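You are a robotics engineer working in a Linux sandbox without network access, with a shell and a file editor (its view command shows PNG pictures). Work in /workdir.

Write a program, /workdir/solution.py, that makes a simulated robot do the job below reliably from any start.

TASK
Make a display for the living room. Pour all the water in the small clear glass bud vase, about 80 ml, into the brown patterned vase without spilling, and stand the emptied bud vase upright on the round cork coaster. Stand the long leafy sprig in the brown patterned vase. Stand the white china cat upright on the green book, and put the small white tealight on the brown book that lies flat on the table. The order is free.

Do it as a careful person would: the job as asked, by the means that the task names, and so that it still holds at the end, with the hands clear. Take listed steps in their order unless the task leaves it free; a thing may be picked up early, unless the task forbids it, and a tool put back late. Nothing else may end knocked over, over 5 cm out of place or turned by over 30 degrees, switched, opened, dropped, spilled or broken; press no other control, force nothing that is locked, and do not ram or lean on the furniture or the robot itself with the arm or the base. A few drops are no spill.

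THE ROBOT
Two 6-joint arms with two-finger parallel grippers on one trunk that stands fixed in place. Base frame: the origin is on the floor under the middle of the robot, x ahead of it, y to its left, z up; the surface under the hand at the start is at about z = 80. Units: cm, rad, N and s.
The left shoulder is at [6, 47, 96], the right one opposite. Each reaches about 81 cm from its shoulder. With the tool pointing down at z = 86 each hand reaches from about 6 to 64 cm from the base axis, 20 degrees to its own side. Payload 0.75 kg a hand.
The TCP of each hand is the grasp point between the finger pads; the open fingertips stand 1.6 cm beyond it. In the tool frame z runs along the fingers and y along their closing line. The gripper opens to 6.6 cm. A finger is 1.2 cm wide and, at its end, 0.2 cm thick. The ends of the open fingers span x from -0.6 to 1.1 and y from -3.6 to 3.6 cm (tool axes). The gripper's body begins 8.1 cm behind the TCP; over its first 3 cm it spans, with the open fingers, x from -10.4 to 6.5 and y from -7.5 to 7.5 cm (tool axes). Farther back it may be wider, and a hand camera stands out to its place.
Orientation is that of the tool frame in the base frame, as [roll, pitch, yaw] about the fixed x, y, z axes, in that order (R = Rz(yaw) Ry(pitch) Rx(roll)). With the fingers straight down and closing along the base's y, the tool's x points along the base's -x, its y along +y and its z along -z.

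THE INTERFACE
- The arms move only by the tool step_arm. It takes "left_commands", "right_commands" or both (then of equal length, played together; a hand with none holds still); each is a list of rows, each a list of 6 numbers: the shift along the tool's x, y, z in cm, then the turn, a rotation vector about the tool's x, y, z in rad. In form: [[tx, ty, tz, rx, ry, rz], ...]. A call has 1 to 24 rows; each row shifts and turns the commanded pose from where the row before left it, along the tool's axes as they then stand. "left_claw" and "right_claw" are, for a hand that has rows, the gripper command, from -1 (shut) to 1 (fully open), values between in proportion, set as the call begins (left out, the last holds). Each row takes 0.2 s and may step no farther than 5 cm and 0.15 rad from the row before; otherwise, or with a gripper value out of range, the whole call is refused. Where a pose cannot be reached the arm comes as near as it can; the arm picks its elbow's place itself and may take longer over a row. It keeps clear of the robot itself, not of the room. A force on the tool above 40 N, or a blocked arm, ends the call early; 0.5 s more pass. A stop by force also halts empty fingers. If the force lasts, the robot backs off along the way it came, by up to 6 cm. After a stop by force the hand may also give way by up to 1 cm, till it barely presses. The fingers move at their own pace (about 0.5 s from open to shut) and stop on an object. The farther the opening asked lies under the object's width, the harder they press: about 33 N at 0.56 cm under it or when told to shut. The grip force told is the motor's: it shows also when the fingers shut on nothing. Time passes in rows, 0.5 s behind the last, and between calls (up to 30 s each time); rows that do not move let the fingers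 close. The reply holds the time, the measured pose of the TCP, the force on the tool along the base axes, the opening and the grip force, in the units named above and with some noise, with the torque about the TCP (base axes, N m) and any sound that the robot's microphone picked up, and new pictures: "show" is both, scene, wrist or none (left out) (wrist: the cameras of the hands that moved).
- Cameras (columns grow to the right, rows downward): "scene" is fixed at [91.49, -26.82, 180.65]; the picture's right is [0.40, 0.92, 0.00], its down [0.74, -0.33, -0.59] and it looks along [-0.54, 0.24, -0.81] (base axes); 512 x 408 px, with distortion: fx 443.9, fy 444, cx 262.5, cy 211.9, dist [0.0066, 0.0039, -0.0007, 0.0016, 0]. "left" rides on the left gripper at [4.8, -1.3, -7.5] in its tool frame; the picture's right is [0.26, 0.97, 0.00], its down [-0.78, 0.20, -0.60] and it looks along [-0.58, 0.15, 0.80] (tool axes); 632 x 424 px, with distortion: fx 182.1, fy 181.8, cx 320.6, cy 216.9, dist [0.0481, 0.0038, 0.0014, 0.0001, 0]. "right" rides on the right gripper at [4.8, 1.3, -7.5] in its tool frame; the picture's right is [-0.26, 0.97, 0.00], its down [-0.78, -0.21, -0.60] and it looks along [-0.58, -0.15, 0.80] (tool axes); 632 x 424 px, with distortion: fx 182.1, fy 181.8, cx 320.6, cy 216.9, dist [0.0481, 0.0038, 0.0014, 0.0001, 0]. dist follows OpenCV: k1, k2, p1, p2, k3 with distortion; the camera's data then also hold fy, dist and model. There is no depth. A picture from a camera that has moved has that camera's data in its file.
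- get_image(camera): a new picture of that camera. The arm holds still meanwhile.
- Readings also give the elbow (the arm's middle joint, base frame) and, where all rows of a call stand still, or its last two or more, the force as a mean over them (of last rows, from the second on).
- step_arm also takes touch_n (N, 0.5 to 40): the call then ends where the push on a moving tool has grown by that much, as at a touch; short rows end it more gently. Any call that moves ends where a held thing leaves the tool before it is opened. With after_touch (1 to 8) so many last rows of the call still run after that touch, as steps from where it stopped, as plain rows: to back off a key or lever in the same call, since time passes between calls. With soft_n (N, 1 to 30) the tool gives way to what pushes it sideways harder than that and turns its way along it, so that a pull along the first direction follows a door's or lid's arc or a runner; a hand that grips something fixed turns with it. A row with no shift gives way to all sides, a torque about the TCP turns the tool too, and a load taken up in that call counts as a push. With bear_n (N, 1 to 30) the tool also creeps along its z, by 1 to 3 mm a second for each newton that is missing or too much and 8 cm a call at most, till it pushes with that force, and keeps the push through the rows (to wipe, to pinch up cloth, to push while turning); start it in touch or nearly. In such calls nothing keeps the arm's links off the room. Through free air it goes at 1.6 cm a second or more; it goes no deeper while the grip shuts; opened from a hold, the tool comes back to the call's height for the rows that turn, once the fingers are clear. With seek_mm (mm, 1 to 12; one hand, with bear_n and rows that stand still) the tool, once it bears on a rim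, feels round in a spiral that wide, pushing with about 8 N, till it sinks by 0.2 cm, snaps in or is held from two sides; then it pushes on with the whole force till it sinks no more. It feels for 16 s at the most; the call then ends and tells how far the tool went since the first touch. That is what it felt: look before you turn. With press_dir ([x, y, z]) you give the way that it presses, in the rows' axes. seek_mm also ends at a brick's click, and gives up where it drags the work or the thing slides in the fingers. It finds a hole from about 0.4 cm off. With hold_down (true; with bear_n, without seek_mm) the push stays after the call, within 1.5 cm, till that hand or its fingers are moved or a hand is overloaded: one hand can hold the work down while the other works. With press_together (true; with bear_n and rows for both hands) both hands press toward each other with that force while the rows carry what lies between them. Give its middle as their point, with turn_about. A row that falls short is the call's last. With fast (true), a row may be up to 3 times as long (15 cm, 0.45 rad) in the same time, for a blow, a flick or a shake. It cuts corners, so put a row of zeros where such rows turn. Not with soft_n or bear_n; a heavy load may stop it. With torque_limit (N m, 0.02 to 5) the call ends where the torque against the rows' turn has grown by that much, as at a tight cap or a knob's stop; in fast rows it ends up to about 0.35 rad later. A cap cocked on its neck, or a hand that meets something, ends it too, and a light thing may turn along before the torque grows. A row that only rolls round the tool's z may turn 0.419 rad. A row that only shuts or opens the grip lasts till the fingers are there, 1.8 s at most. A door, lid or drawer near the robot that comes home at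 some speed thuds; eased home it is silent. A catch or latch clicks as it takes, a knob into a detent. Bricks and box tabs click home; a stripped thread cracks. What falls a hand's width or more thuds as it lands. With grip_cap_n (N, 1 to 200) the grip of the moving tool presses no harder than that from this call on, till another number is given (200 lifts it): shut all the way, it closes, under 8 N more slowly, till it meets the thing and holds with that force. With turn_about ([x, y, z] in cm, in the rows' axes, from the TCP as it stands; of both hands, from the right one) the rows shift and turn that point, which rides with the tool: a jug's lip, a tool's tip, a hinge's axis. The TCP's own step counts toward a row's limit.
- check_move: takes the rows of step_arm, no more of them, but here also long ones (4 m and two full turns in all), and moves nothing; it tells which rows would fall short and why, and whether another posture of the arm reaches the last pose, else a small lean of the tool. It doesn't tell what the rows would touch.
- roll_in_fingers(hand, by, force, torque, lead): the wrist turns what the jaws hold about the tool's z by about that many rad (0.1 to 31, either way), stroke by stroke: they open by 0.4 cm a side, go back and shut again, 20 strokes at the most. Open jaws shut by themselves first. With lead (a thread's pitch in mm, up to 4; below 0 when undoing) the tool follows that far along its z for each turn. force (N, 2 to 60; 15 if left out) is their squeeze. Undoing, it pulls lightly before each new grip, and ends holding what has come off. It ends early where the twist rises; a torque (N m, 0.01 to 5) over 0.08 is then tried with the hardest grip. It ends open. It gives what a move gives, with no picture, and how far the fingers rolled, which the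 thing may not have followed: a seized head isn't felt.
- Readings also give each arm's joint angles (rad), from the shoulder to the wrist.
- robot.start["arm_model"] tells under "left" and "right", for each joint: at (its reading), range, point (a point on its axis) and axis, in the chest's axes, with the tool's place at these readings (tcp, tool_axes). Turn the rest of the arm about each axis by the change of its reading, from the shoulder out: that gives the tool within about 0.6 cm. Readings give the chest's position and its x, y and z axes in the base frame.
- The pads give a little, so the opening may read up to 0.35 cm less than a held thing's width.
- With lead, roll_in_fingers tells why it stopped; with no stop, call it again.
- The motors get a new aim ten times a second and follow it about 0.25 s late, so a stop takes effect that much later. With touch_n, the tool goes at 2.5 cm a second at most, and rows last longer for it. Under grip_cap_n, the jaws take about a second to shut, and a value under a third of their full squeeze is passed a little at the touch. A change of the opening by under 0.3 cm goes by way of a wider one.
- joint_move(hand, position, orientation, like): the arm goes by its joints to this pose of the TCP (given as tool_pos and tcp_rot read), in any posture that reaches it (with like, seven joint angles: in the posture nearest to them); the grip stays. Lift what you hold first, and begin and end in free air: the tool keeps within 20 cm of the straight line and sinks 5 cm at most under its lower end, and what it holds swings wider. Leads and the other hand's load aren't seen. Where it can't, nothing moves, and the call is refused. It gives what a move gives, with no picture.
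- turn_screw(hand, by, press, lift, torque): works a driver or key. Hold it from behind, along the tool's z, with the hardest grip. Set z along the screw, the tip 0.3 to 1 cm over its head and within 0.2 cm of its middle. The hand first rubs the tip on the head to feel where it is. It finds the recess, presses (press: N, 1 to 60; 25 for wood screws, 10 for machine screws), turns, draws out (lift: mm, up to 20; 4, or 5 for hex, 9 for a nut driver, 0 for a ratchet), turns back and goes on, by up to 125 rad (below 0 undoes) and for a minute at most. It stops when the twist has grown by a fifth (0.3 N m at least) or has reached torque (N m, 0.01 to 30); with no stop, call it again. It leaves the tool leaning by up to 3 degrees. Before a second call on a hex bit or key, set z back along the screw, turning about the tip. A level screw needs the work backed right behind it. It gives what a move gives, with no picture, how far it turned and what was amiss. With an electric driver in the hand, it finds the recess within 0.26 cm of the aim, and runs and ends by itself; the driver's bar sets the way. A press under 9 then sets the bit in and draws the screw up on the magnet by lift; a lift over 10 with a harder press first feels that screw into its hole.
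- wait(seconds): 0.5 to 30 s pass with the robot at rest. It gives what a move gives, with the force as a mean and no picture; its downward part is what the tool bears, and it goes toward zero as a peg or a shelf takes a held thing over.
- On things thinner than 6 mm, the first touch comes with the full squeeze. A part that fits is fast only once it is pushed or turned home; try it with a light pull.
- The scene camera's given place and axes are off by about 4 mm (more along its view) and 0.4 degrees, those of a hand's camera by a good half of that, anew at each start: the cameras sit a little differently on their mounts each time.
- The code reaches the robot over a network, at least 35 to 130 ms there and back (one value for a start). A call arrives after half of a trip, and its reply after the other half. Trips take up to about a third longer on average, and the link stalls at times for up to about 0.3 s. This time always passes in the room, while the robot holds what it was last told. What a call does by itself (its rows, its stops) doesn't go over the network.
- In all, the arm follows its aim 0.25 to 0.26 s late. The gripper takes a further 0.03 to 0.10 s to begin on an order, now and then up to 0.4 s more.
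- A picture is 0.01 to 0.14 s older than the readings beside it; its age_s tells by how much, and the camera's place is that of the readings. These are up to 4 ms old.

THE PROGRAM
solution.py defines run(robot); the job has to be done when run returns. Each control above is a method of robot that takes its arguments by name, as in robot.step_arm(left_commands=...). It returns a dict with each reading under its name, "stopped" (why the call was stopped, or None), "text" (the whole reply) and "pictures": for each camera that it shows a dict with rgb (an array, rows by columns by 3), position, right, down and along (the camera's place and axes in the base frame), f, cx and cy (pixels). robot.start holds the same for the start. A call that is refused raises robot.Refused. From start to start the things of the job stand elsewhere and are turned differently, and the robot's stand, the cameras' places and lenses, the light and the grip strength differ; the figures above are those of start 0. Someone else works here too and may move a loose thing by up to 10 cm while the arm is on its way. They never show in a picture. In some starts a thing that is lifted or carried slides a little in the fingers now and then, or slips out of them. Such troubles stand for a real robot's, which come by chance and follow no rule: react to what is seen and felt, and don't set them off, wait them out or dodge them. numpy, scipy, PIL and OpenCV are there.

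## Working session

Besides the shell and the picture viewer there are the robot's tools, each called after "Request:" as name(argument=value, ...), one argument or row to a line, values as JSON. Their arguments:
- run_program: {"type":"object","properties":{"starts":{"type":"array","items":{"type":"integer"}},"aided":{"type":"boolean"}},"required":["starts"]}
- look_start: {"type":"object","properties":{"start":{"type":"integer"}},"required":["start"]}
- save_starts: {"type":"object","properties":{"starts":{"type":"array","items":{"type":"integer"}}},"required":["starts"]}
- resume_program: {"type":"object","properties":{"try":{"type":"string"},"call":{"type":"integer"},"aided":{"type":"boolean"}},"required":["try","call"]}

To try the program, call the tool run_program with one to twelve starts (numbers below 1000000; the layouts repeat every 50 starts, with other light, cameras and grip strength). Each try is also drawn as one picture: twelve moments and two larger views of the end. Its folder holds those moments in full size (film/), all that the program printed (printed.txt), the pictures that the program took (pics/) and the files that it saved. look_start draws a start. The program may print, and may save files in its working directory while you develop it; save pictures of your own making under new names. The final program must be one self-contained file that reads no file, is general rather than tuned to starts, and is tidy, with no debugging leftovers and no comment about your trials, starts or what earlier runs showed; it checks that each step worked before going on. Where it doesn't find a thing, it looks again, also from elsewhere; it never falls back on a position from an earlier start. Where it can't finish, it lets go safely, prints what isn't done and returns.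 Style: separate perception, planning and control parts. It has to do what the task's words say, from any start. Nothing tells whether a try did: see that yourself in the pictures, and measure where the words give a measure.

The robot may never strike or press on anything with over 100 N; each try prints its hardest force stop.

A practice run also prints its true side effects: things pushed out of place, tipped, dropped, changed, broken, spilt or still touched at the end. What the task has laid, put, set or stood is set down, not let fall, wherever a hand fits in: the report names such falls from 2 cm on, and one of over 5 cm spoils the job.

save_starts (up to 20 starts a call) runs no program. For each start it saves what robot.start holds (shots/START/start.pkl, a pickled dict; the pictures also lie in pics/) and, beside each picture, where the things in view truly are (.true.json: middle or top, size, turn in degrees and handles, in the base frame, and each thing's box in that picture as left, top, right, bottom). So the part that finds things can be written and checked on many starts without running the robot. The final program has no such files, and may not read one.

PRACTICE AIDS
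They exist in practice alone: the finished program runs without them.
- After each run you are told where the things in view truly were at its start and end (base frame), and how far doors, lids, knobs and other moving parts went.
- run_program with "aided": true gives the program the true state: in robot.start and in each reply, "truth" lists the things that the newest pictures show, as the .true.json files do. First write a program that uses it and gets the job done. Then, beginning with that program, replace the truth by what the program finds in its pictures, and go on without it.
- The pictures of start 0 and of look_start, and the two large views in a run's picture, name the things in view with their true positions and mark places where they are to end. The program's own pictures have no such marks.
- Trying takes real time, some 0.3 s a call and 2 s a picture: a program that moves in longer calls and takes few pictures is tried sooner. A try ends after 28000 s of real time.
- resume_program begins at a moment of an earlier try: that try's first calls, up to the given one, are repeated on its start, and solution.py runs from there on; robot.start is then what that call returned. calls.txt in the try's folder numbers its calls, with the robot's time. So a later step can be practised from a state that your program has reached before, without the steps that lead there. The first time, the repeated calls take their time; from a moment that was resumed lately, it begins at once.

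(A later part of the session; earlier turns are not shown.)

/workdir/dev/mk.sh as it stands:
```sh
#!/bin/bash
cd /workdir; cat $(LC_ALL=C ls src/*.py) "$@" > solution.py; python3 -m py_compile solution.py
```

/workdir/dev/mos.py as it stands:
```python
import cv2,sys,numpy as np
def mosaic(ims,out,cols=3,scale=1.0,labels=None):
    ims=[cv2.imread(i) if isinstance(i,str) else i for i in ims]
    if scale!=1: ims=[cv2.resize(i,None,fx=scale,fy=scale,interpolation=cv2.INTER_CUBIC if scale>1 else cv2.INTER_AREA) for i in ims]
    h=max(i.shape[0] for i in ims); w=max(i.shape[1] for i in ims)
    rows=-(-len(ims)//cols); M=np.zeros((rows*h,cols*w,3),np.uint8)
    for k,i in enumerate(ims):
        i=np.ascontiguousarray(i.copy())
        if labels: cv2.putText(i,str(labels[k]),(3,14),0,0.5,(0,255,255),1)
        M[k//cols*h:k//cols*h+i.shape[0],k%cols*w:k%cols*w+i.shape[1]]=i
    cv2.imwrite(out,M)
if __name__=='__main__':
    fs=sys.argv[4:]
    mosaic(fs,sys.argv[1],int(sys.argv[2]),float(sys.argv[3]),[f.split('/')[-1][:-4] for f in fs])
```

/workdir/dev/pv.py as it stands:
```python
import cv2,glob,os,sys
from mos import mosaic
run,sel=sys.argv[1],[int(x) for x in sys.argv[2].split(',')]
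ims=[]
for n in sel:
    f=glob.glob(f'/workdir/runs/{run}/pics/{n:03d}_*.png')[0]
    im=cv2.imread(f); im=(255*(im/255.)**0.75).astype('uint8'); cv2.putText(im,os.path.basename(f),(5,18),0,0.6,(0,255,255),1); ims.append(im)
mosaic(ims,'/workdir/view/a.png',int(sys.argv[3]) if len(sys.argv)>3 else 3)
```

```bash
cd /workdir; cat src/c_world.py
```

```text
# =====================================================================================
# Perception: what is known of the things
# =====================================================================================

# The score from which a match counts as the thing near where it was, in the order in which they are looked for.
FOUND = {"vase": 0.38, "green book": 0.42, "brown book": 0.36, "cat": 0.28, "tealight": 0.5, "coaster": 0.36,
         "sprig": 0.34, "bud vase": 0.3}
# The score from which it counts anywhere on the table.
SURE = {"vase": 0.45, "green book": 0.53, "brown book": 0.42, "cat": 0.38, "tealight": 0.6, "coaster": 0.46,
        "sprig": 0.44, "bud vase": 0.3}
# The score from which a match counts as the thing lying on its side.
FALLEN = {"vase": 0.31, "cat": 0.34, "bud vase": 0.3}
# The share of the first score which is enough just where the thing is expected.
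FAINT = 0.6
WATER_LINE = 0.39
LEAVES_SEEN = 0.18
NEARBY = 13.0
WORK_AREA = (24.0, 72.0), (-56.0, 52.0)
GOALS = {"cat": "green book", "tealight": "brown book", "bud vase": "coaster"}


@dataclass
class Load:
    """A thing in the fingers: its pose in tool axes, and the pose from which it was picked up."""

    name: str
    pose: Pose
    origin: Pose


class World:
    """Where the things rest, how the held ones sit in the fingers, which are missing and where toppled ones stood."""

    def __init__(self, calibration):
        self.calibration = calibration
        self.things, self.loads, self.stood, self.missing = {}, {}, {}, set(FOUND)
        self.woods, self.bare, self.planted = {}, None, False

    def learn(self, views):
        """Take in the first pictures of the table: its colour, its bare places and the things on it."""
        self.woods = {source: wood_colour([view for view in views if view.source == source])
                      for source in ("scene",) + SIDES}
        self.bare = self.bare_spots(views)
        for name in FOUND:
            self.search(name, views)

    def holder(self, name):
        return next((side for side, load in self.loads.items() if load.name == name), None)

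    def tool(self, side, joints):
        return Pose(*self.calibration.chains[side].forward(joints[side]))

    def pose_of(self, name, joints):
        side = self.holder(name)
        return self.things[name] if side is None else self.tool(side, joints) * self.loads[side].pose

    def matcher(self, name, views):
        for view in views:
            if view.pyramids is None:
                prepare(view, self.woods[view.source])
        held = {load.name: self.pose_of(load.name, views[-1].joints) for load in self.loads.values()}
        return Matcher(name, views, {**self.things, **held})

    def top_of(self, name):
        """The middle of the upper side of a book, the coaster or the vase."""
        return self.things[name].position + (BOOK[2] if name in BOOKS else ROUND[name][-1, 0]) * UP

    def over(self, support, points, margin=0.0):
        """Which of the points lie over a book or the coaster, by a margin."""
        local = self.things[support].inverse().place(points)[:, :2]
        if support in BOOKS:
            return np.all(np.abs(local) < BOOK[:2] / 2 - margin, 1)
        return norm(local) < ROUND[support][-1, 1] - margin

    def levels(self, name, points):
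        """The height at which a thing would rest under each of the points."""
        levels = np.full(len(points), TABLE)
        for support in () if name in GOALS.values() else GOALS.values():
            if support in self.things and support not in self.missing:
                levels[self.over(support, points)] = self.top_of(support)[2]
        return levels

    def spots(self, name, reach):
        """Places where a thing could rest within reach of where it was, or anywhere if that isn't known."""
        spots = level_grid(*WORK_AREA, 1.5 if name in BOOKS else 0.8, TABLE).reshape(-1, 3)
        if name in self.things and np.isfinite(reach):
            distances = norm((spots - anchor(name, self.things[name]))[:, :2])
            spots = spots[distances < distances.min() + reach]
        for other, room in () if name in GOALS.values() else (("vase", 6.0), ("cat", 3.0), ("tealight", 3.0)):
            if other != name and other in self.things and other not in self.missing:
                spots = spots[norm((spots - anchor(other, self.things[other]))[:, :2]) > room]
        spots[:, 2] = self.levels(name, spots)
        return spots

    def search(self, name, views, reach=np.inf):
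        """Look for a missing thing; tell whether it was found."""
        like = self.things[name] if np.isfinite(reach) else None
        sighting = self.matcher(name, views).search(self.spots(name, reach), SURE[name], like)
        needed = (SURE if like is None else FOUND)[name]
        if name in FALLEN and like is not None and (sighting.score < SURE[name] or toppled(name, sighting.pose)):
            fallen = self.matcher(name, views).search_fallen(self.spots(name, reach))
            if fallen.score >= max(FALLEN[name], sighting.score + 0.05 * (not toppled(name, sighting.pose))):
                sighting, needed = fallen, FALLEN[name]
                self.stood.setdefault(name, anchor(name, like))
        if sighting.score >= needed:
            self.things[name] = sighting.pose
            self.missing.discard(name)
        return name not in self.missing

    def follow(self, name, views, measure):
        """Check that a resting thing is still there, else find it nearby. With `measure`, refine its pose."""
        matcher, plain, faint = self.matcher(name, views), FOUND[name], FAINT * FOUND[name]
        here = matcher.resting(self.things[name], pull=0.08)
        if here.score < (plain + 0.08 if measure else faint) and here.shown > 0.3:
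            there = matcher.search(self.spots(name, NEARBY), SURE[name], self.things[name])
            if there.score > max(plain, here.score + 0.12) and there.shown > 0.3:
                here, measure = there, True
            elif here.score < faint:
                self.missing.add(name)
        if here.score >= plain:
            self.missing.discard(name)
        if measure and here.score >= faint and here.shown > 0.3:
            self.things[name] = here.pose

    def follow_load(self, side, views):
        """Measure how a held thing sits in the fingers."""
        load, tool = self.loads[side], self.tool(side, views[-1].joints)
        widest = 1.8 if toppled(load.name, load.origin) else 0.6 if load.name == "sprig" else 0.25
        sighting = self.matcher(load.name, views).held(tool * load.pose, tool, widest)
        if sighting.score >= FAINT * FOUND[load.name]:
            load.pose = tool.inverse() * sighting.pose
            self.missing.discard(load.name)
        else:
            self.missing.add(load.name)

    def observe(self, views, focus):
        """Check everything against new pictures, measure the things in `focus`, and tell how far any has moved."""
        before = {**self.things, **{load.name: load.pose for load in self.loads.values()}}
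        for side, load in self.loads.items():
            if load.name in focus:
                self.follow_load(side, views)
        for name in self.things:
            self.follow(name, views, name in focus)
        after = {**self.things, **{load.name: load.pose for load in self.loads.values()}}
        return max(apart(name, before[name], after[name]) for name in before)

    def drop(self, side, joints):
        """Note that a load has left the fingers: it is missing, somewhere under the hand."""
        name, origin = self.loads[side].name, self.loads[side].origin
        pose = self.pose_of(name, joints)
        del self.loads[side]
        if self.holder(name) is None:
            middle = surface(name).mean(0)
            fallen = origin.shifted((pose.place(middle) - origin.place(middle))[0] * [1, 1, 0])
            spot = anchor(name, fallen)
            self.things[name] = fallen.shifted((self.levels(name, spot[None])[0] - spot[2]) * UP)
            self.missing.add(name)
            if name == "sprig":
                self.planted = norm((pose.position - self.things["vase"].position)[:2]) < 5

    def lies(self, name):
        return name in self.things and toppled(name, self.things[name])

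    def at_goal(self, name):
        """Whether a thing was last seen upright, well within the thing that it belongs on."""
        if name not in self.things or GOALS[name] not in self.things or name in self.missing or self.lies(name):
            return False
        foot = self.things[name].position
        return bool(self.over(GOALS[name], foot, 3.0)[0]) and abs(foot[2] - self.top_of(GOALS[name])[2]) < 0.3

    def water_line(self, views):
        """How plainly the pictures show a water level in the held bud vase."""
        pose = self.pose_of("bud vase", views[-1].joints)
        levels = standing(pose.place(np.arange(2.0, 4.5, 0.15)[:, None] * UP))
        ring = circle(None, 0.0, BUD[:, 1].max() - 2 * GLASS_WALL, 32)
        return self.matcher("bud vase", views).rate(levels, 0.15, lambda *_: [ring])[0].max()

    def stem_in_vase(self, joints):
        """Whether the held sprig's stem passes through the vase's mouth."""
        mouth = self.pose_of("sprig", joints).inverse().place(self.top_of("vase"))[0]
        return norm(mouth[:2]) < VASE_MOUTH

    def leaves_over_vase(self, views):
        """How plainly two pictures agree that the sprig's leaves stand out of the vase."""
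        middle = self.top_of("vase") + (LEAVES[:, 2].mean() - VASE_DEPTH) * UP
        spots = standing(level_grid(*(middle[:2, None] + [-5.6, 5.7]), 0.5, middle[2]).reshape(-1, 3))
        column = Marks("leaf", np.linspace(-3, 3, 7)[:, None] * UP, None, 1 / 7)
        scores = [self.matcher("sprig", [view]).rate(spots, 0.4, lambda *_: [column])[0] for view in views]
        return np.sort(scores, 0)[-min(2, len(views))].max()

    def bare_spots(self, views):
        """Places on the table where the pictures show nothing but wood, away from its edges."""
        grid = level_grid(*WORK_AREA, 1.0, TABLE)
        wood = np.zeros(grid.shape[:2], np.uint8)
        for view in views:
            pixels = view.project(grid)
            tone = sample(colours(view.rgb) - self.woods[view.source], pixels)
            wood += (norm(tone) < 0.09) & (sample(view.free, pixels, False) > 0)
        roomy = cv2.erode((wood > 0).astype(np.uint8), np.ones((9, 9), np.uint8), borderValue=0)
        return grid[::2, ::2][roomy[::2, ::2] > 0]
```

```bash
cd /workdir/dev; python3 pv.py 036_start298 235,236,237,253,254,255,258,259,260 3; cp ../view/a.png ../view/a1.png; python3 pv.py 036_start298 269,270,271,276,277,278,280,281,282 3; cp ../view/a.png ../view/a2.png;  python3 pv.py 036_start298 291,292,293,294,296,298 3; cp ../view/a.png ../view/a3.png
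```

```text
(no output)
```

View /workdir/view/a1.png

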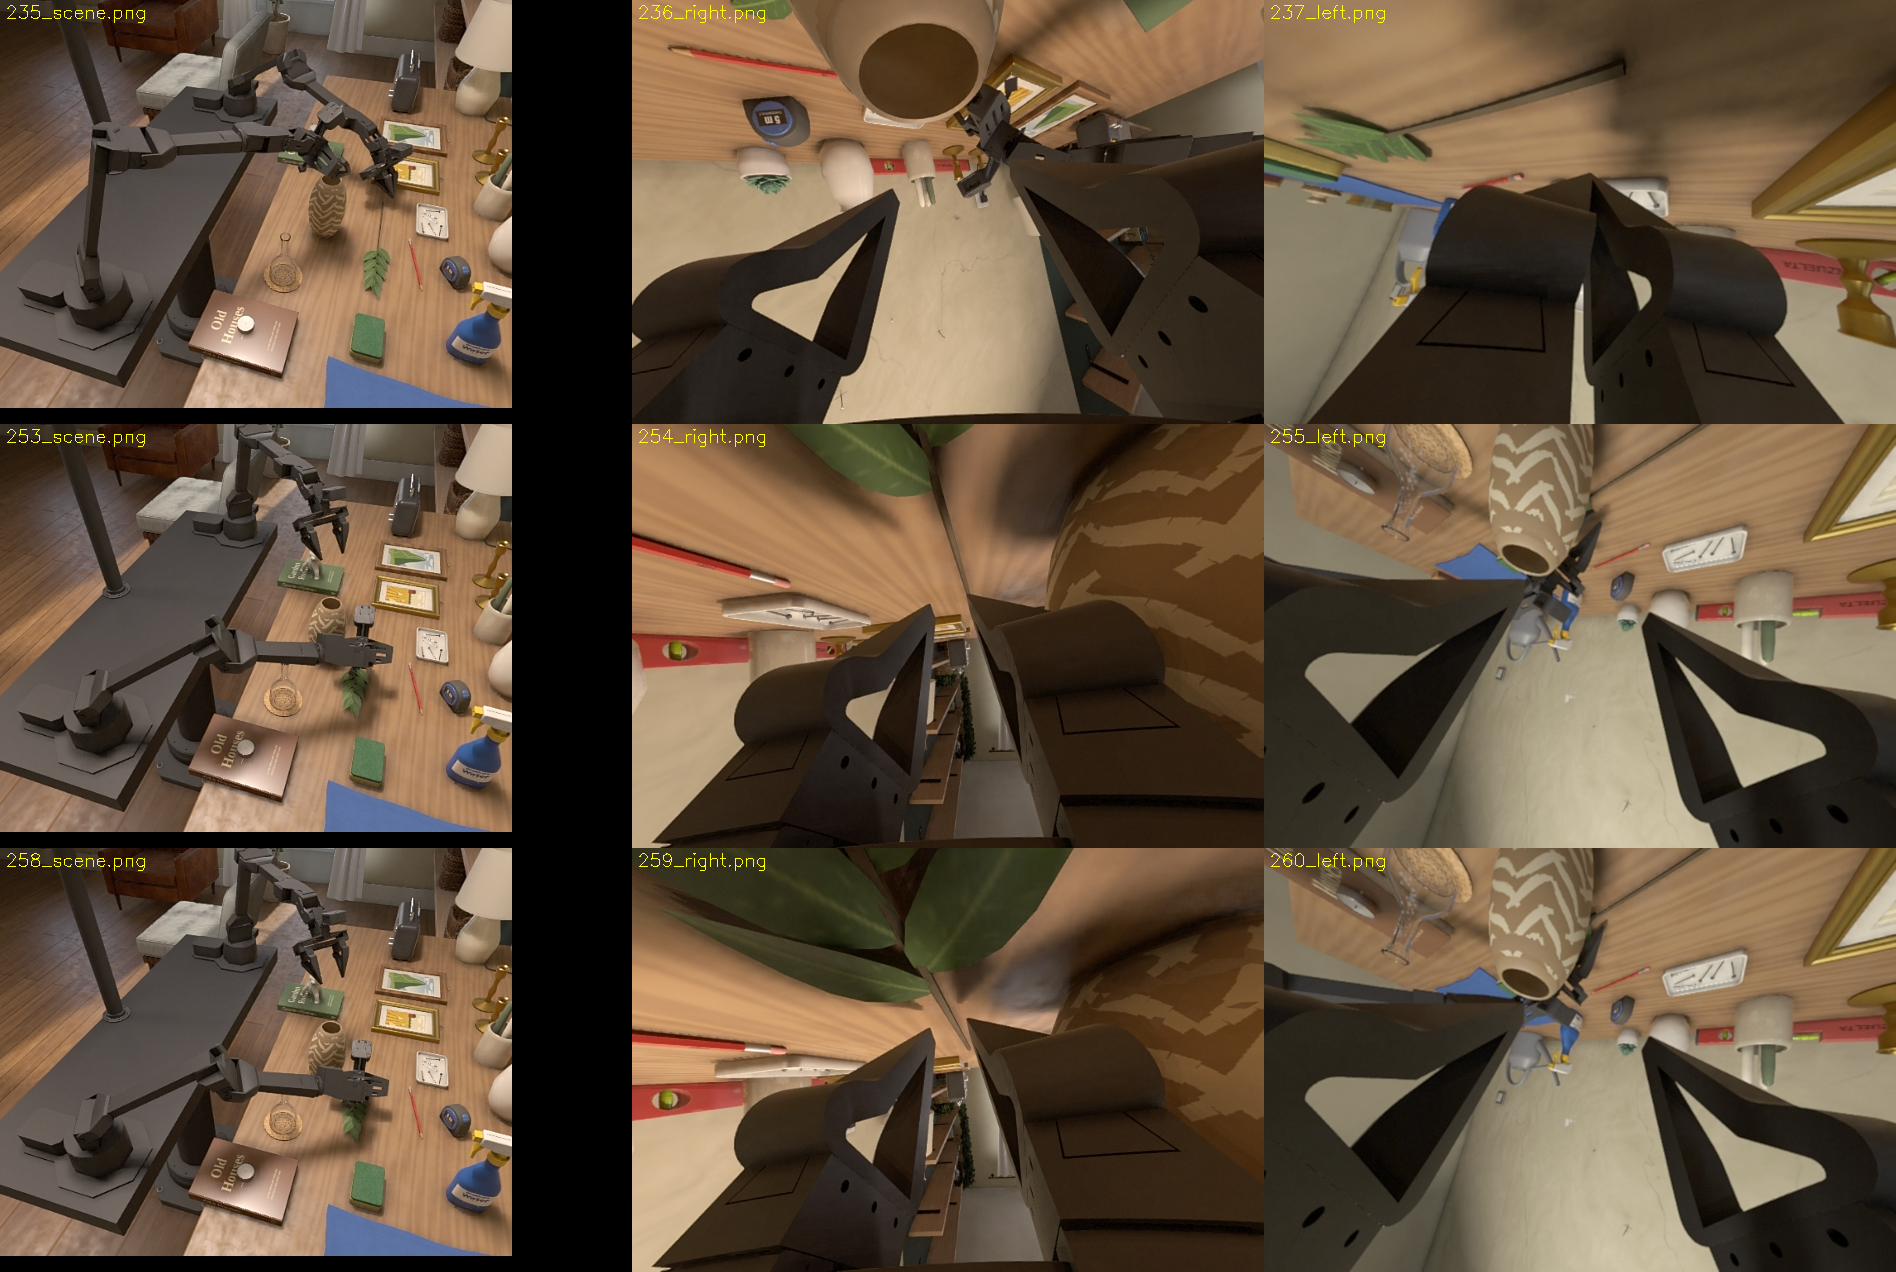

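View /workdir/view/a2.png

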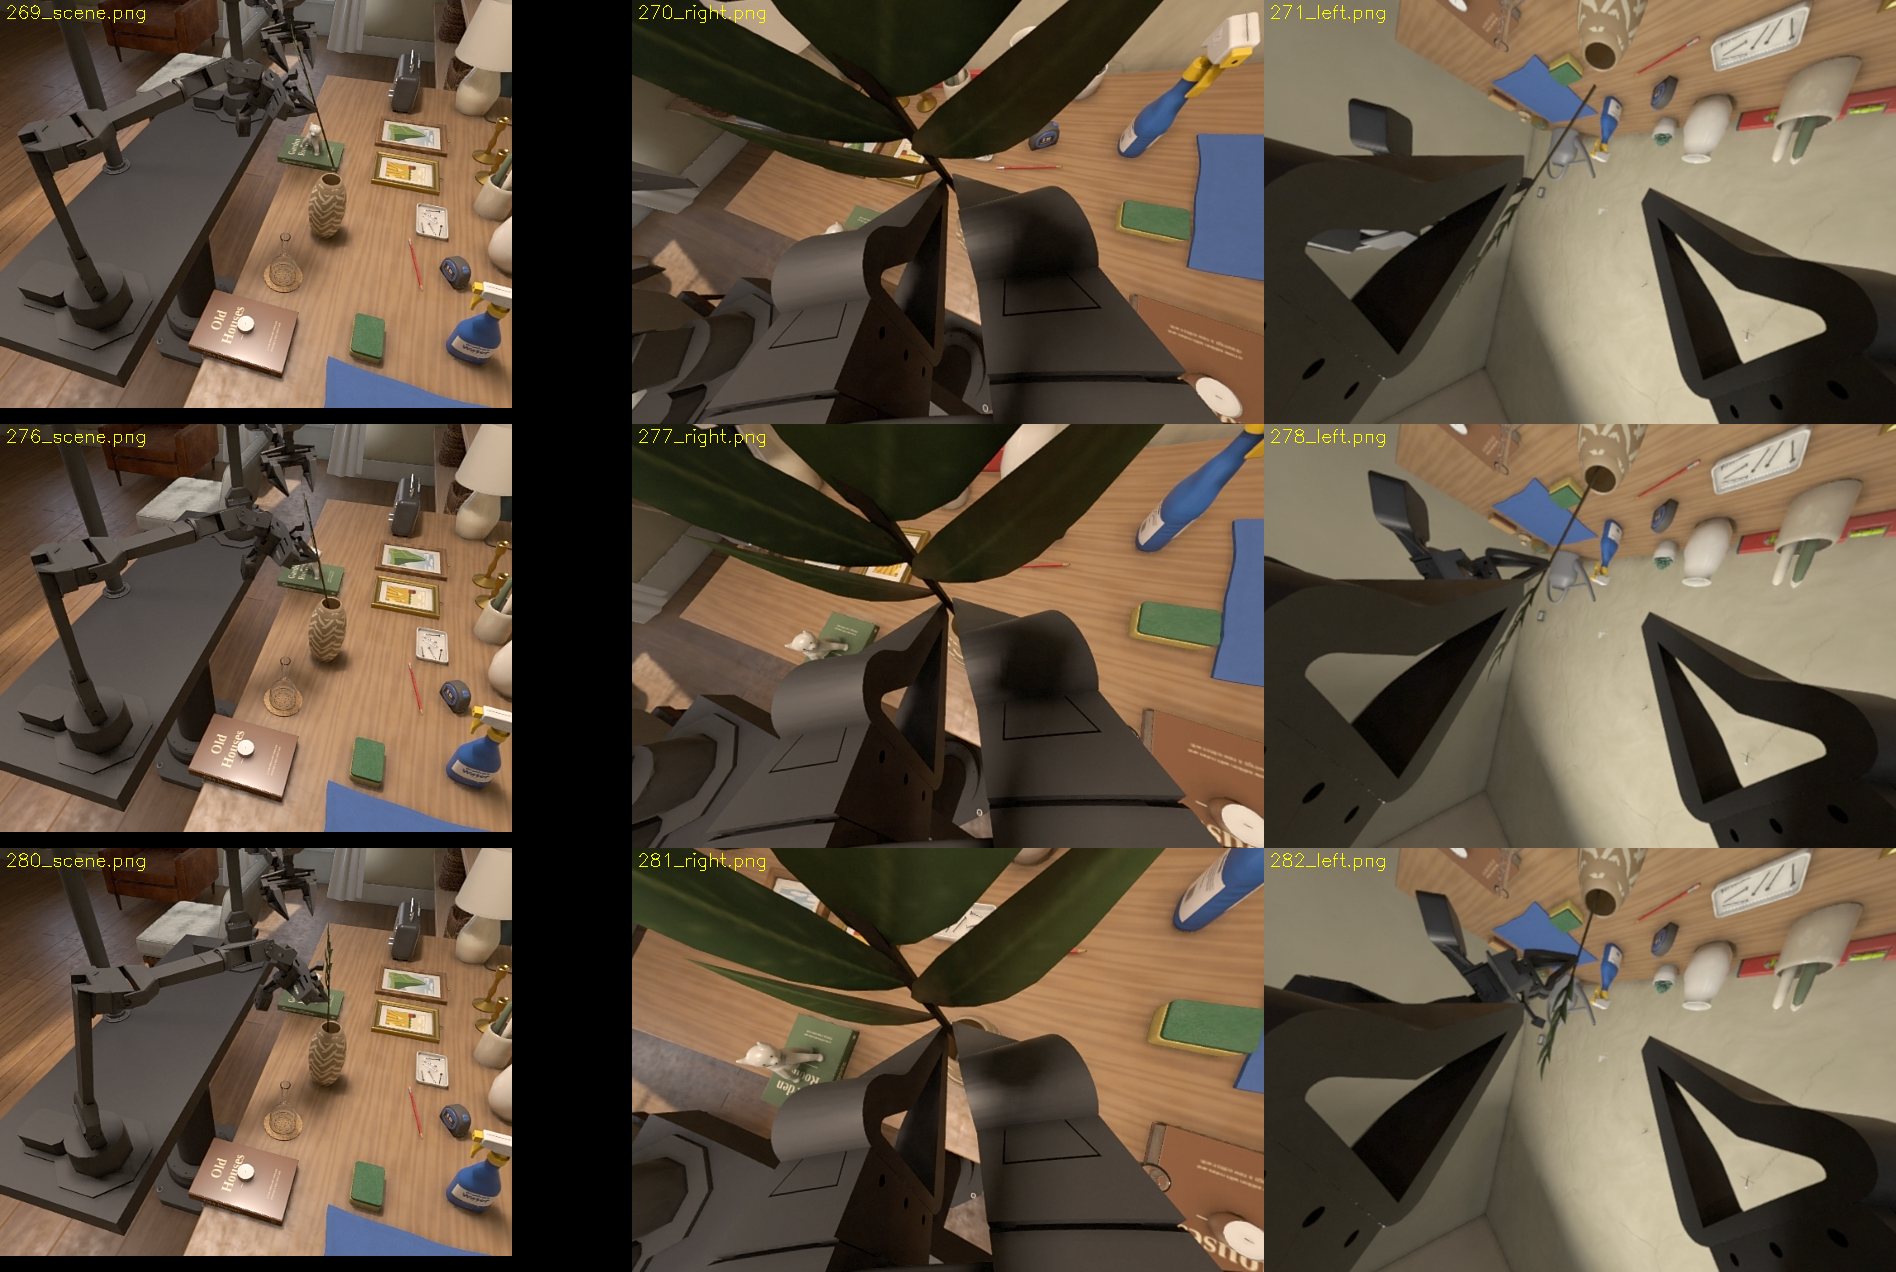

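View /workdir/view/a3.png

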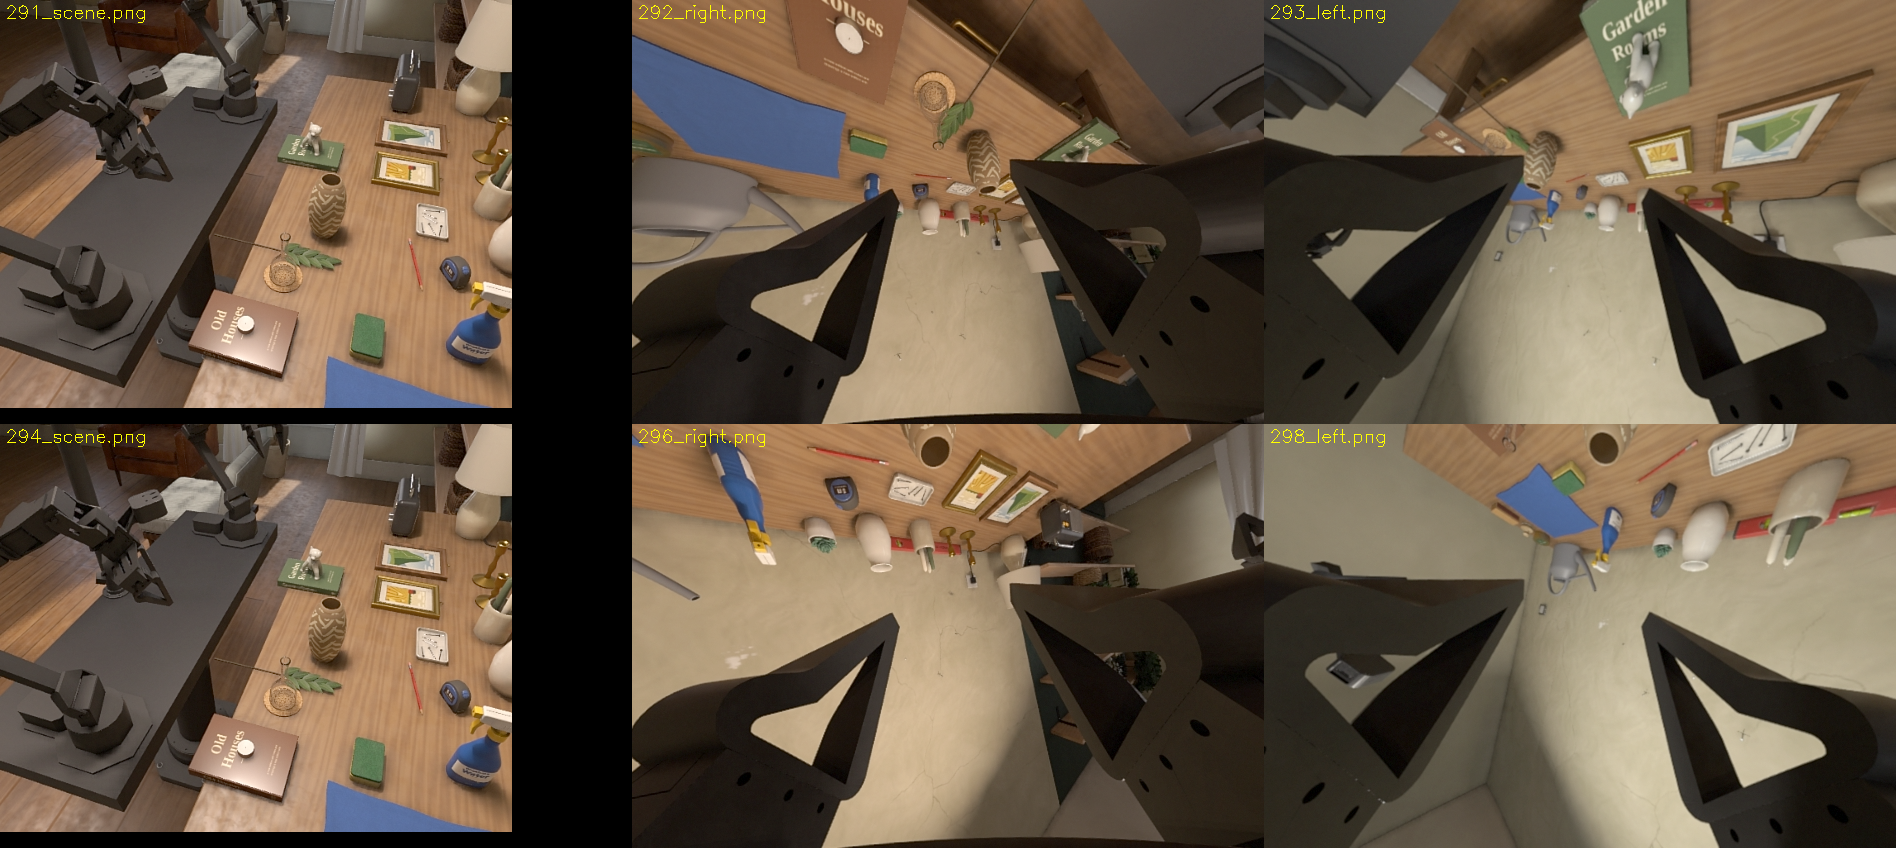

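```bash
cd /workdir; python3 - <<'E'
import cv2,numpy as np
P='runs/036_start298/pics/'
def crop(n,x,y,w=45,z=6):
    im=cv2.imread(P+n+'.png'); im=cv2.copyMakeBorder(im,60,60,60,60,0); c=im[y+60-w:y+60+w,x+60-w:x+60+w]
    c=cv2.resize((255*(c/255.)**0.7).astype('uint8'),None,fx=z,fy=z,interpolation=cv2.INTER_CUBIC); cv2.putText(c,n,(5,18),0,0.6,(0,255,255),1); return c
a=np.hstack([crop(n,328,165) for n in ('269_scene','276_scene','280_scene')])
b=np.hstack([crop(n,330,75) for n in ('271_left','278_left','282_left')])
cv2.imwrite('view/a.png',np.vstack([a,b]))
E
cp solution.py final_v2.py; dev/mk.sh dev/harness.py; cat src/c_finding.py
```

```text
# =====================================================================================
# Perception: finding a thing by matching its outline and colour in several pictures
# =====================================================================================

# Colours against that of the table's wood, as logs: brightness, red over green, green over blue.
COLOUR_WEIGHTS = np.array([0.25, 1.0, 1.0], np.float32)
TINTS = {name: COLOUR_WEIGHTS * np.array(tint, np.float32) for name, tint in {
    "white": (0.4, -0.24, -0.27), "china": (0.08, -0.2, -0.19), "paler": (0.2, -0.01, -0.1),
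    "cork": (0.3, -0.01, 0.06), "shade": (-1.1, 0.06, 0.18), "leaf": (-0.45, -0.43, 0.18),
    "stem": (-0.5, -0.1, 0.05), "green book": (-0.15, -0.4, 0.0), "brown book": (-0.3, 0.13, 0.02)}.items()}
LEVELS = 5


def colours(rgb):
    red, green, blue = np.moveaxis(np.log(blur(rgb.astype(np.float32), 0.7) + 8), -1, 0)
    return np.stack([(red + green + blue) / 3, red - green, green - blue], -1) * COLOUR_WEIGHTS


def wood_colour(views):
    """The colour that most of the table has in these pictures."""
    grid = level_grid((33, 62), (-26, 20), 1.0, TABLE)
    found = [sample(colours(view.rgb), view.project(grid))[sample(view.free, view.project(grid), False) > 0]
             for view in views]
    return np.median(np.concatenate(found), 0)


class Pyramid:
    """An image at several degrees of blur, laid side by side so that one look-up serves them all."""

    def __init__(self, image):
        levels = [image]
        for _ in range(LEVELS - 1):
            levels.append(cv2.pyrDown(levels[-1]))
        self.starts = np.r_[0, np.cumsum([level.shape[1] + 2 for level in levels[:-1]])]
        self.sheet = np.concatenate([cv2.copyMakeBorder(level, 0, len(image) - len(level), 0, 2, cv2.BORDER_REPLICATE)
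                                     for level in levels], 1)

    def sample(self, pixels, spread):
        level = np.clip(np.log2(spread / 0.9), 0, LEVELS - 1).astype(int)
        scaled = pixels / 2.0**level[..., None]
        scaled[..., 0] += self.starts[level]
        return sample(self.sheet, scaled)


def prepare(view, wood):
    """Give a view its pyramids: of the colours, and of the direction of lines as a doubled angle."""
    image = colours(view.rgb) - wood
    gy, gx = np.gradient(image * np.float32([4, 0.7, 0.7]), axis=(0, 1))
    strength = (gx * gx + gy * gy).sum(-1, keepdims=True) + 0.02**2
    lines = np.stack([(gx * gx - gy * gy).sum(-1), 2 * (gx * gy).sum(-1)], -1) / strength
    view.pyramids = Pyramid(image), Pyramid(blur(lines, 0.7))
    return view


@dataclass
class Marks:
    """Where a thing should show in a picture, in its own axes.

    With a tint and tangents they are edges that have the tint on their left; with only a tint,
    spots of that colour; with only tangents, lines of any colour.
    """

    tint: str
    points: np.ndarray
    tangents: np.ndarray = None
    weights: np.ndarray = 1.0


def circle(tint, height, radius, count, weight=1.0):
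    outward = heading(np.linspace(0, 2 * np.pi, count, endpoint=False))
    return Marks(tint, radius * outward + height * UP, np.cross(UP, outward), weight / count)


def disc(tint, height, radius, weight=1.0):
    return Marks(tint, rings(np.array([[height, radius / 2], [height, radius]]), 5), None, weight / 10)


def polyline(tint, corners, spacing, weight=1.0):
    steps = np.diff(corners, axis=0)
    gone = np.r_[0, np.cumsum(norm(steps))]
    at = np.arange(spacing / 2, gone[-1], spacing)
    piece = np.searchsorted(gone, at) - 1
    tangents = unit(steps)[piece]
    return Marks(tint, corners[piece] + (at - gone[piece])[:, None] * tangents, tangents, weight / len(at))


def profile_outline(profile, eyes, spacing, weight=1.0):
    """The two flanks of a round thing as seen from each eye."""
    heights = np.arange(profile[0, 0] + spacing / 2, profile[-1, 0], spacing)
    radii = np.interp(heights, *profile.T)
    slopes = np.gradient(radii, heights)
    cosines = (radii - slopes * (heights - eyes[:, 2:])) / np.maximum(norm(eyes[:, :2]), 1e-3)[:, None]
    angles = np.arccos(np.clip(cosines, -1, 1))
    outward = heading(bearing(eyes)[:, None] + np.concatenate([angles, -angles], 1))
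    heights, radii, slopes, cosines = (np.tile(v, 2) for v in (heights, radii, slopes, cosines))
    points = radii[:, None] * outward + heights[:, None] * UP
    tangents = unit(np.cross(outward - slopes[:, None] * UP, points - eyes[:, None]))
    return Marks(None, points, tangents, weight / len(heights) * np.sqrt(np.clip(1 - cosines**2, 0, 1)))


def balls_outline(tint, balls, eye, weight=1.0):
    """The outline of a cluster of balls as seen from one eye."""
    centres, radii = balls[:, None, :3], balls[:, None, 3:]
    rays = unit(centres - eye)
    across = unit(np.cross(rays, [0.3, 0.1, 0.95]))
    angles = np.linspace(0, 2 * np.pi, 14, endpoint=False)[:, None]
    outward = np.cos(angles) * across + np.sin(angles) * np.cross(rays, across)
    points = (centres + radii * outward).reshape(-1, 3)
    gaps = norm(np.cross(unit(points - eye)[:, None], balls[:, :3] - eye)) - balls[:, 3]
    own = np.repeat(np.arange(len(balls)), len(angles))
    gaps[np.arange(len(points)), own] = 0
    keep = gaps.min(1) > -0.02
    tangents, lengths = np.cross(outward, rays).reshape(-1, 3)[keep], balls[own[keep], 3]
    return Marks(tint, points[keep], tangents, weight * lengths / lengths.sum())


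def stem_outline(tint, eye, width, weight=1.0):
    """Both sides of the bare stem, and the lack of them beyond its end."""
    along = np.r_[np.arange(-2.75, 3, 0.5), np.arange(3.5, BARE_STEM, 1.0)]
    across = unit(np.cross(UP, eye))
    weights = np.where(along < 0, -0.5, 1.0) * weight / (2 * len(along))
    return Marks(tint, np.concatenate([along[:, None] * UP + side * width * across for side in (1, -1)]),
                 np.repeat([UP, -UP], len(along), 0), np.tile(weights, 2))


def anchor(name, pose):
    """The spot, on what a thing rests on, over which its gist lies."""
    if toppled(name, pose):
        points = pose.place(surface(name))
        return at_height(points.mean(0), points[:, 2].min())
    return pose.place(LEAVES.mean(0))[0] - STEM_HEIGHT * UP if name == "sprig" else pose.position


def gist(name, eyes, blur_size):
    """Marks that show a thing from afar and do not depend on how it is turned."""
    if name == "bud vase":
        return [profile_outline(BUD, eyes, 1.5), circle(None, *BUD[-1], 8, 0.6), circle(None, *BUD[1], 10, 0.4)]
    if name == "vase":
        return [circle("shade", VASE[-1, 0], VASE_MOUTH, 10, 0.5), disc("shade", VASE[-1, 0], 1.2, 0.5)]
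    if name == "cat":
        return [Marks("white", np.linspace(3.5, 9, 6)[:, None] * UP, None, 1 / 6)]
    if name == "sprig":
        return [disc("leaf", 0.5, 2.2)]
    if name in BOOKS:
        return [disc(name, BOOK[2], 6.5)]
    tint, (height, radius) = "white" if name == "tealight" else "cork", ROUND[name][-1]
    return [circle(tint, height, radius, 10, 0.6), disc(tint, height, 0.6 * radius, 0.4)]


def sketch(name, eyes, blur_size):
    """Marks that are quick to rate and tell roughly how a thing lies."""
    if name == "cat":
        return [Marks("china", CAT[:, :3], None, 1 / len(CAT))]
    return [profile_outline(ROUND[name], eyes, 1.2)]


def outline(name, eyes, blur_size):
    """All the marks of a thing; `eyes` are the camera's places in its axes, one for each pose tried."""
    eye = eyes.mean(0)
    if name == "bud vase":
        wall = BUD - [0, GLASS_WALL / 2]
        return [profile_outline(wall, eyes, 0.5), circle(None, *BUD[-1], 16, 0.4), circle(None, *wall[1], 24, 0.2)]
    if name == "vase":
        facing = np.clip(4 * unit(eye - VASE[-1, 0] * UP)[2], 0, 1)
        return [circle("shade", VASE[-1, 0], VASE_MOUTH, 24, 0.7 * facing),
                disc("shade", VASE[-1, 0], 1.2, 0.2 * facing), profile_outline(VASE, eyes, 0.8, 0.6)]
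    if name == "cat":
        edges = balls_outline("paler", CAT, eye, 0.45)
        return [edges, replace(edges, tint=None), Marks("china", CAT[::3, :3], None, 0.1 / len(CAT[::3]))]
    if name == "sprig":
        # The leaves pass for a flat shape only from their broad side and not from too near.
        facing = min(1.0, 2 * abs(unit(eye - LEAVES.mean(0))[1])) * min(1.0, norm(eye - LEAVES).min() / 15)**2
        return [stem_outline("stem", eye, np.hypot(STEM_RADIUS, 0.8 * blur_size), 0.45),
                stem_outline(None, eye, STEM_RADIUS, 0.25),
                polyline("leaf", LEAVES if eye[1] < 0 else LEAVES[::-1], 0.7, 0.4 * facing),
                Marks("leaf", 0.5 * (LEAVES + LEAVES.mean(0)), None, 0.1 * facing / len(LEAVES))]
    if name in BOOKS:
        corners = BOOK * [[0.5, 0.5, 1], [-0.5, 0.5, 1], [-0.5, -0.5, 1], [0.5, -0.5, 1], [0.5, 0.5, 1]]
        return [polyline(name, corners, 1.5, 0.45), polyline(None, corners, 1.5, 0.45), disc(name, BOOK[2], 6.5, 0.1)]
    if name == "tealight":
        return [circle("white", *TEALIGHT[-1], 24, 0.75), disc("white", *TEALIGHT[-1] * [1, 0.6], 0.25)]
    return [circle("cork", *COASTER[-1], 24, 0.45), circle(None, *COASTER[-1], 24, 0.45),
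            disc("cork", *COASTER[-1] * [1, 0.6], 0.1)]


def evidence(view, horizon, marks, poses, tolerance):
    """For each pose: how much one picture speaks for the marks, and how much of them it shows."""
    points = poses.place(marks.points)
    pixels, size = view.project(points), view.pixel_size(points)
    spread = np.maximum(tolerance / size, 1.2)
    distance = norm(points - view.position)
    weights = marks.weights / (1 + (size / 0.25)**2)
    tones, lines = view.pyramids
    if marks.tangents is None:
        tint = TINTS[marks.tint]
        value = 1.2 * np.exp(-1.7 * ((tones.sample(pixels, spread) - tint)**2).sum(-1) / (tint @ tint)) - 0.2
        probes = [pixels]
    else:
        along = unit(view.project(poses.place(marks.points + 0.05 * marks.tangents)) - pixels)
        left = along[..., ::-1] * [1, -1]
        probes = [pixels + spread[..., None] * left, pixels - spread[..., None] * left]
        if marks.tint is None:
            doubled = np.stack([left[..., 0]**2 - left[..., 1]**2, 2 * left[..., 0] * left[..., 1]], -1)
            value = (lines.sample(pixels, spread) * doubled).sum(-1)
        else:
            tint, step = TINTS[marks.tint], tones.sample(probes[0], spread) - tones.sample(probes[1], spread)
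            value = step @ unit(tint) / np.sqrt((step**2).sum(-1) + 0.4 * (tint @ tint))
    for probe in probes:
        weights = weights * (sample(horizon, probe, False) > distance)
    return (weights * value).sum(-1), np.maximum(weights, 0).sum(-1)


@dataclass
class Sighting:
    """A thing's likeliest pose; `score` is near 1 for a perfect match, `shown` counts whole good views of it."""

    pose: Pose
    score: float
    shown: float


class Matcher:
    """Rates poses of one thing against some pictures, in which other things may hide it."""

    def __init__(self, name, views, others):
        self.name, self.views = name, views
        self.horizons = [view.horizon.copy() for view in views]
        for view, horizon in zip(views, self.horizons):
            for other, pose in others.items():
                if other != name and (other in ("vase", "cat", "sprig") or (other, name) == ("bud vase", "coaster")):
                    view.hide(horizon, pose.place(LEAVES if other == "sprig" else surface(other)), 1)

    def rate(self, poses, tolerance, marks_of=outline):
        """Score and `shown` for many poses, which may be off by about `tolerance`."""
        total, shown = np.zeros((2, len(poses.position)))
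        for view, horizon in zip(self.views, self.horizons):
            eyes = poses.inverse().place(view.position)[:, 0]
            blur_size = max(tolerance, 1.2 * view.pixel_size(poses.position.mean(0)))
            for marks in marks_of(self.name, eyes, blur_size):
                found = evidence(view, horizon, marks, poses, tolerance)
                total, shown = total + found[0], shown + found[1]
        return total / (shown + 0.15), shown

    def climb(self, vary, start, pull, tolerances=(0.5, 0.25, 0.12, 0.06)):
        """Climb to the best pose. `vary` makes poses from rows of numbers, each about a shift in cm.

        `pull` holds the numbers near their start where the pictures say little about them.
        """
        moves = np.stack(combinations(*[[0, -1, 1]] * len(start)), -1)
        moves, values = moves[np.abs(moves).sum(1) <= 2], np.array(start, float)
        for tolerance in tolerances:
            for _ in range(6):
                tried = values + 0.7 * tolerance * moves
                scores, shown = self.rate(vary(tried), max(tolerance, 0.1))
                best = np.argmax(scores - (pull * (tried - start)**2).sum(1))
                values = tried[best]
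                if best == 0:
                    break
        return Sighting(vary(values[None])[0], scores[best], shown[best])

    def resting(self, pose, pull=0.0):
        """Refine the pose of a thing that rests on something level; a toppled one may also roll and tip."""
        own = surface(self.name)
        points = pose.place(own)
        pivot = points.mean(0)
        lever = norm((points - pivot)[:, :2]).mean()

        def vary(rows):
            x, y, yaw, roll, pitch = np.pad(rows, [(0, 0), (0, 5 - rows.shape[1])]).T
            spin = from_rotvec(np.c_[roll, pitch, yaw] / lever)
            poses = Pose(pivot + np.c_[x, y, 0 * x] + spin @ (pose.position - pivot), spin @ pose.axes)
            return poses.shifted((points[:, 2].min() - poses.place(own)[..., 2].min(1))[:, None] * UP)

        return self.climb(vary, np.zeros(5 if toppled(self.name, pose) else 2 if self.name in ROUND else 3), pull)

    def held(self, pose, tool, widest):
        """Refine the pose of a held thing, which may have slid along its axis and swung by `widest` in the jaws."""
        lever, stiffness = (15.0, 0.15) if self.name == "sprig" else (8.0, 0.03)
        pivot, closing, along = tool.place(PAD)[0], tool.axes[:, 1], pose.axes[:, 2]
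        ways = np.array([unit(np.cross(closing, along)), closing, along])

        def vary(rows):
            tip = from_rotvec(rows[:, 3:] @ ways[:2] / lever)
            return Pose(pivot, tip) * pose.shifted(rows[:, :3] @ ways - pivot)

        pull, steps = np.array([0.08, 0.08, 0.015, stiffness, 0.015]), round(widest * lever)
        groups = [np.stack(combinations([0], [0], np.arange(-4.5, 1.6, 0.75), [0], [swung]), -1)
                  for swung in range(-steps, steps + 1)]
        seeds, fits = np.concatenate(groups), np.concatenate([self.rate(vary(group), 0.5)[0] for group in groups])
        seed = seeds[(fits - np.minimum(0.05, 0.1 * (pull * seeds**2).sum(1))).argmax()]
        kept = self.climb(vary, 0 * seed, pull)
        slid = self.climb(vary, seed, pull) if seed.any() else kept
        return slid if slid.score > kept.score + 0.03 else kept

    def guesses(self, spot):
        """Poses that put the thing's gist near a spot, in groups that are turned alike."""
        if self.name in ROUND:
            reach, step, yaws = 0.6, 0.6, [0.0]
        elif self.name in BOOKS:
            reach, step, yaws = 3.0, 1.0, degrees(0, 180, 7.5)
        elif self.name == "cat":
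            reach, step, yaws = 1.6, 0.8, degrees(0, 360, 20)
        else:
            reach, step, yaws = 2.4, 0.8, degrees(0, 360, 5)
        spots = spot + level_grid((-reach, reach + 0.1), (-reach, reach + 0.1), step, 0).reshape(-1, 3)
        groups = [standing(spots, yaw) for yaw in yaws]
        if self.name == "sprig":
            lying = Pose(np.array([0, LEAVES[:, 2].mean(), STEM_HEIGHT]), turn(0, np.pi / 2))
            return [group * lying for group in groups]
        return groups

    def search(self, spots, enough, like=None):
        """The best match at the likeliest few of some spots, or at any of them if turned `like` a known pose."""
        scores = self.rate(standing(spots), 0.6, gist)[0]
        sightings = []
        if like is not None:
            shifted = Pose(spots + (like.position - anchor(self.name, like)), np.tile(like.axes, (len(spots), 1, 1)))
            sightings.append(self.resting(shifted[self.rate(shifted, 0.6)[0].argmax()]))
        for _ in range(6 if like is None else 3):
            spot = spots[scores.argmax()]
            fits, group = max(((self.rate(group, 0.6)[0], group) for group in self.guesses(spot)),
                              key=lambda rated: rated[0].max())
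            pose = group[fits.argmax()]
            sides_up = [pose, pose * standing(np.zeros(3), np.pi)] if self.name == "sprig" else [pose]
            sightings += [self.resting(start) for start in sides_up]
            best = max(sightings, key=lambda sighting: sighting.score)
            scores[norm(spots - spot) < (8 if self.name in BOOKS + ("sprig",) else 3)] = -1
            if best.score >= enough or scores.max() < 0.5 * best.score:
                break
        return best

    def search_fallen(self, spots):
        """The best match for a thing that lies on its side at one of some spots."""
        groups = [standing(spots, yaw) * lying for lying in lying_poses(self.name) for yaw in degrees(0, 360, 15)]
        starts = [group[self.rate(group, 0.7, sketch)[0].argmax()] for group in groups]
        starts.sort(key=lambda start: -self.rate(start[None], 0.7)[0][0])
        return max((self.resting(start) for start in starts[:6]), key=lambda sighting: sighting.score)
```

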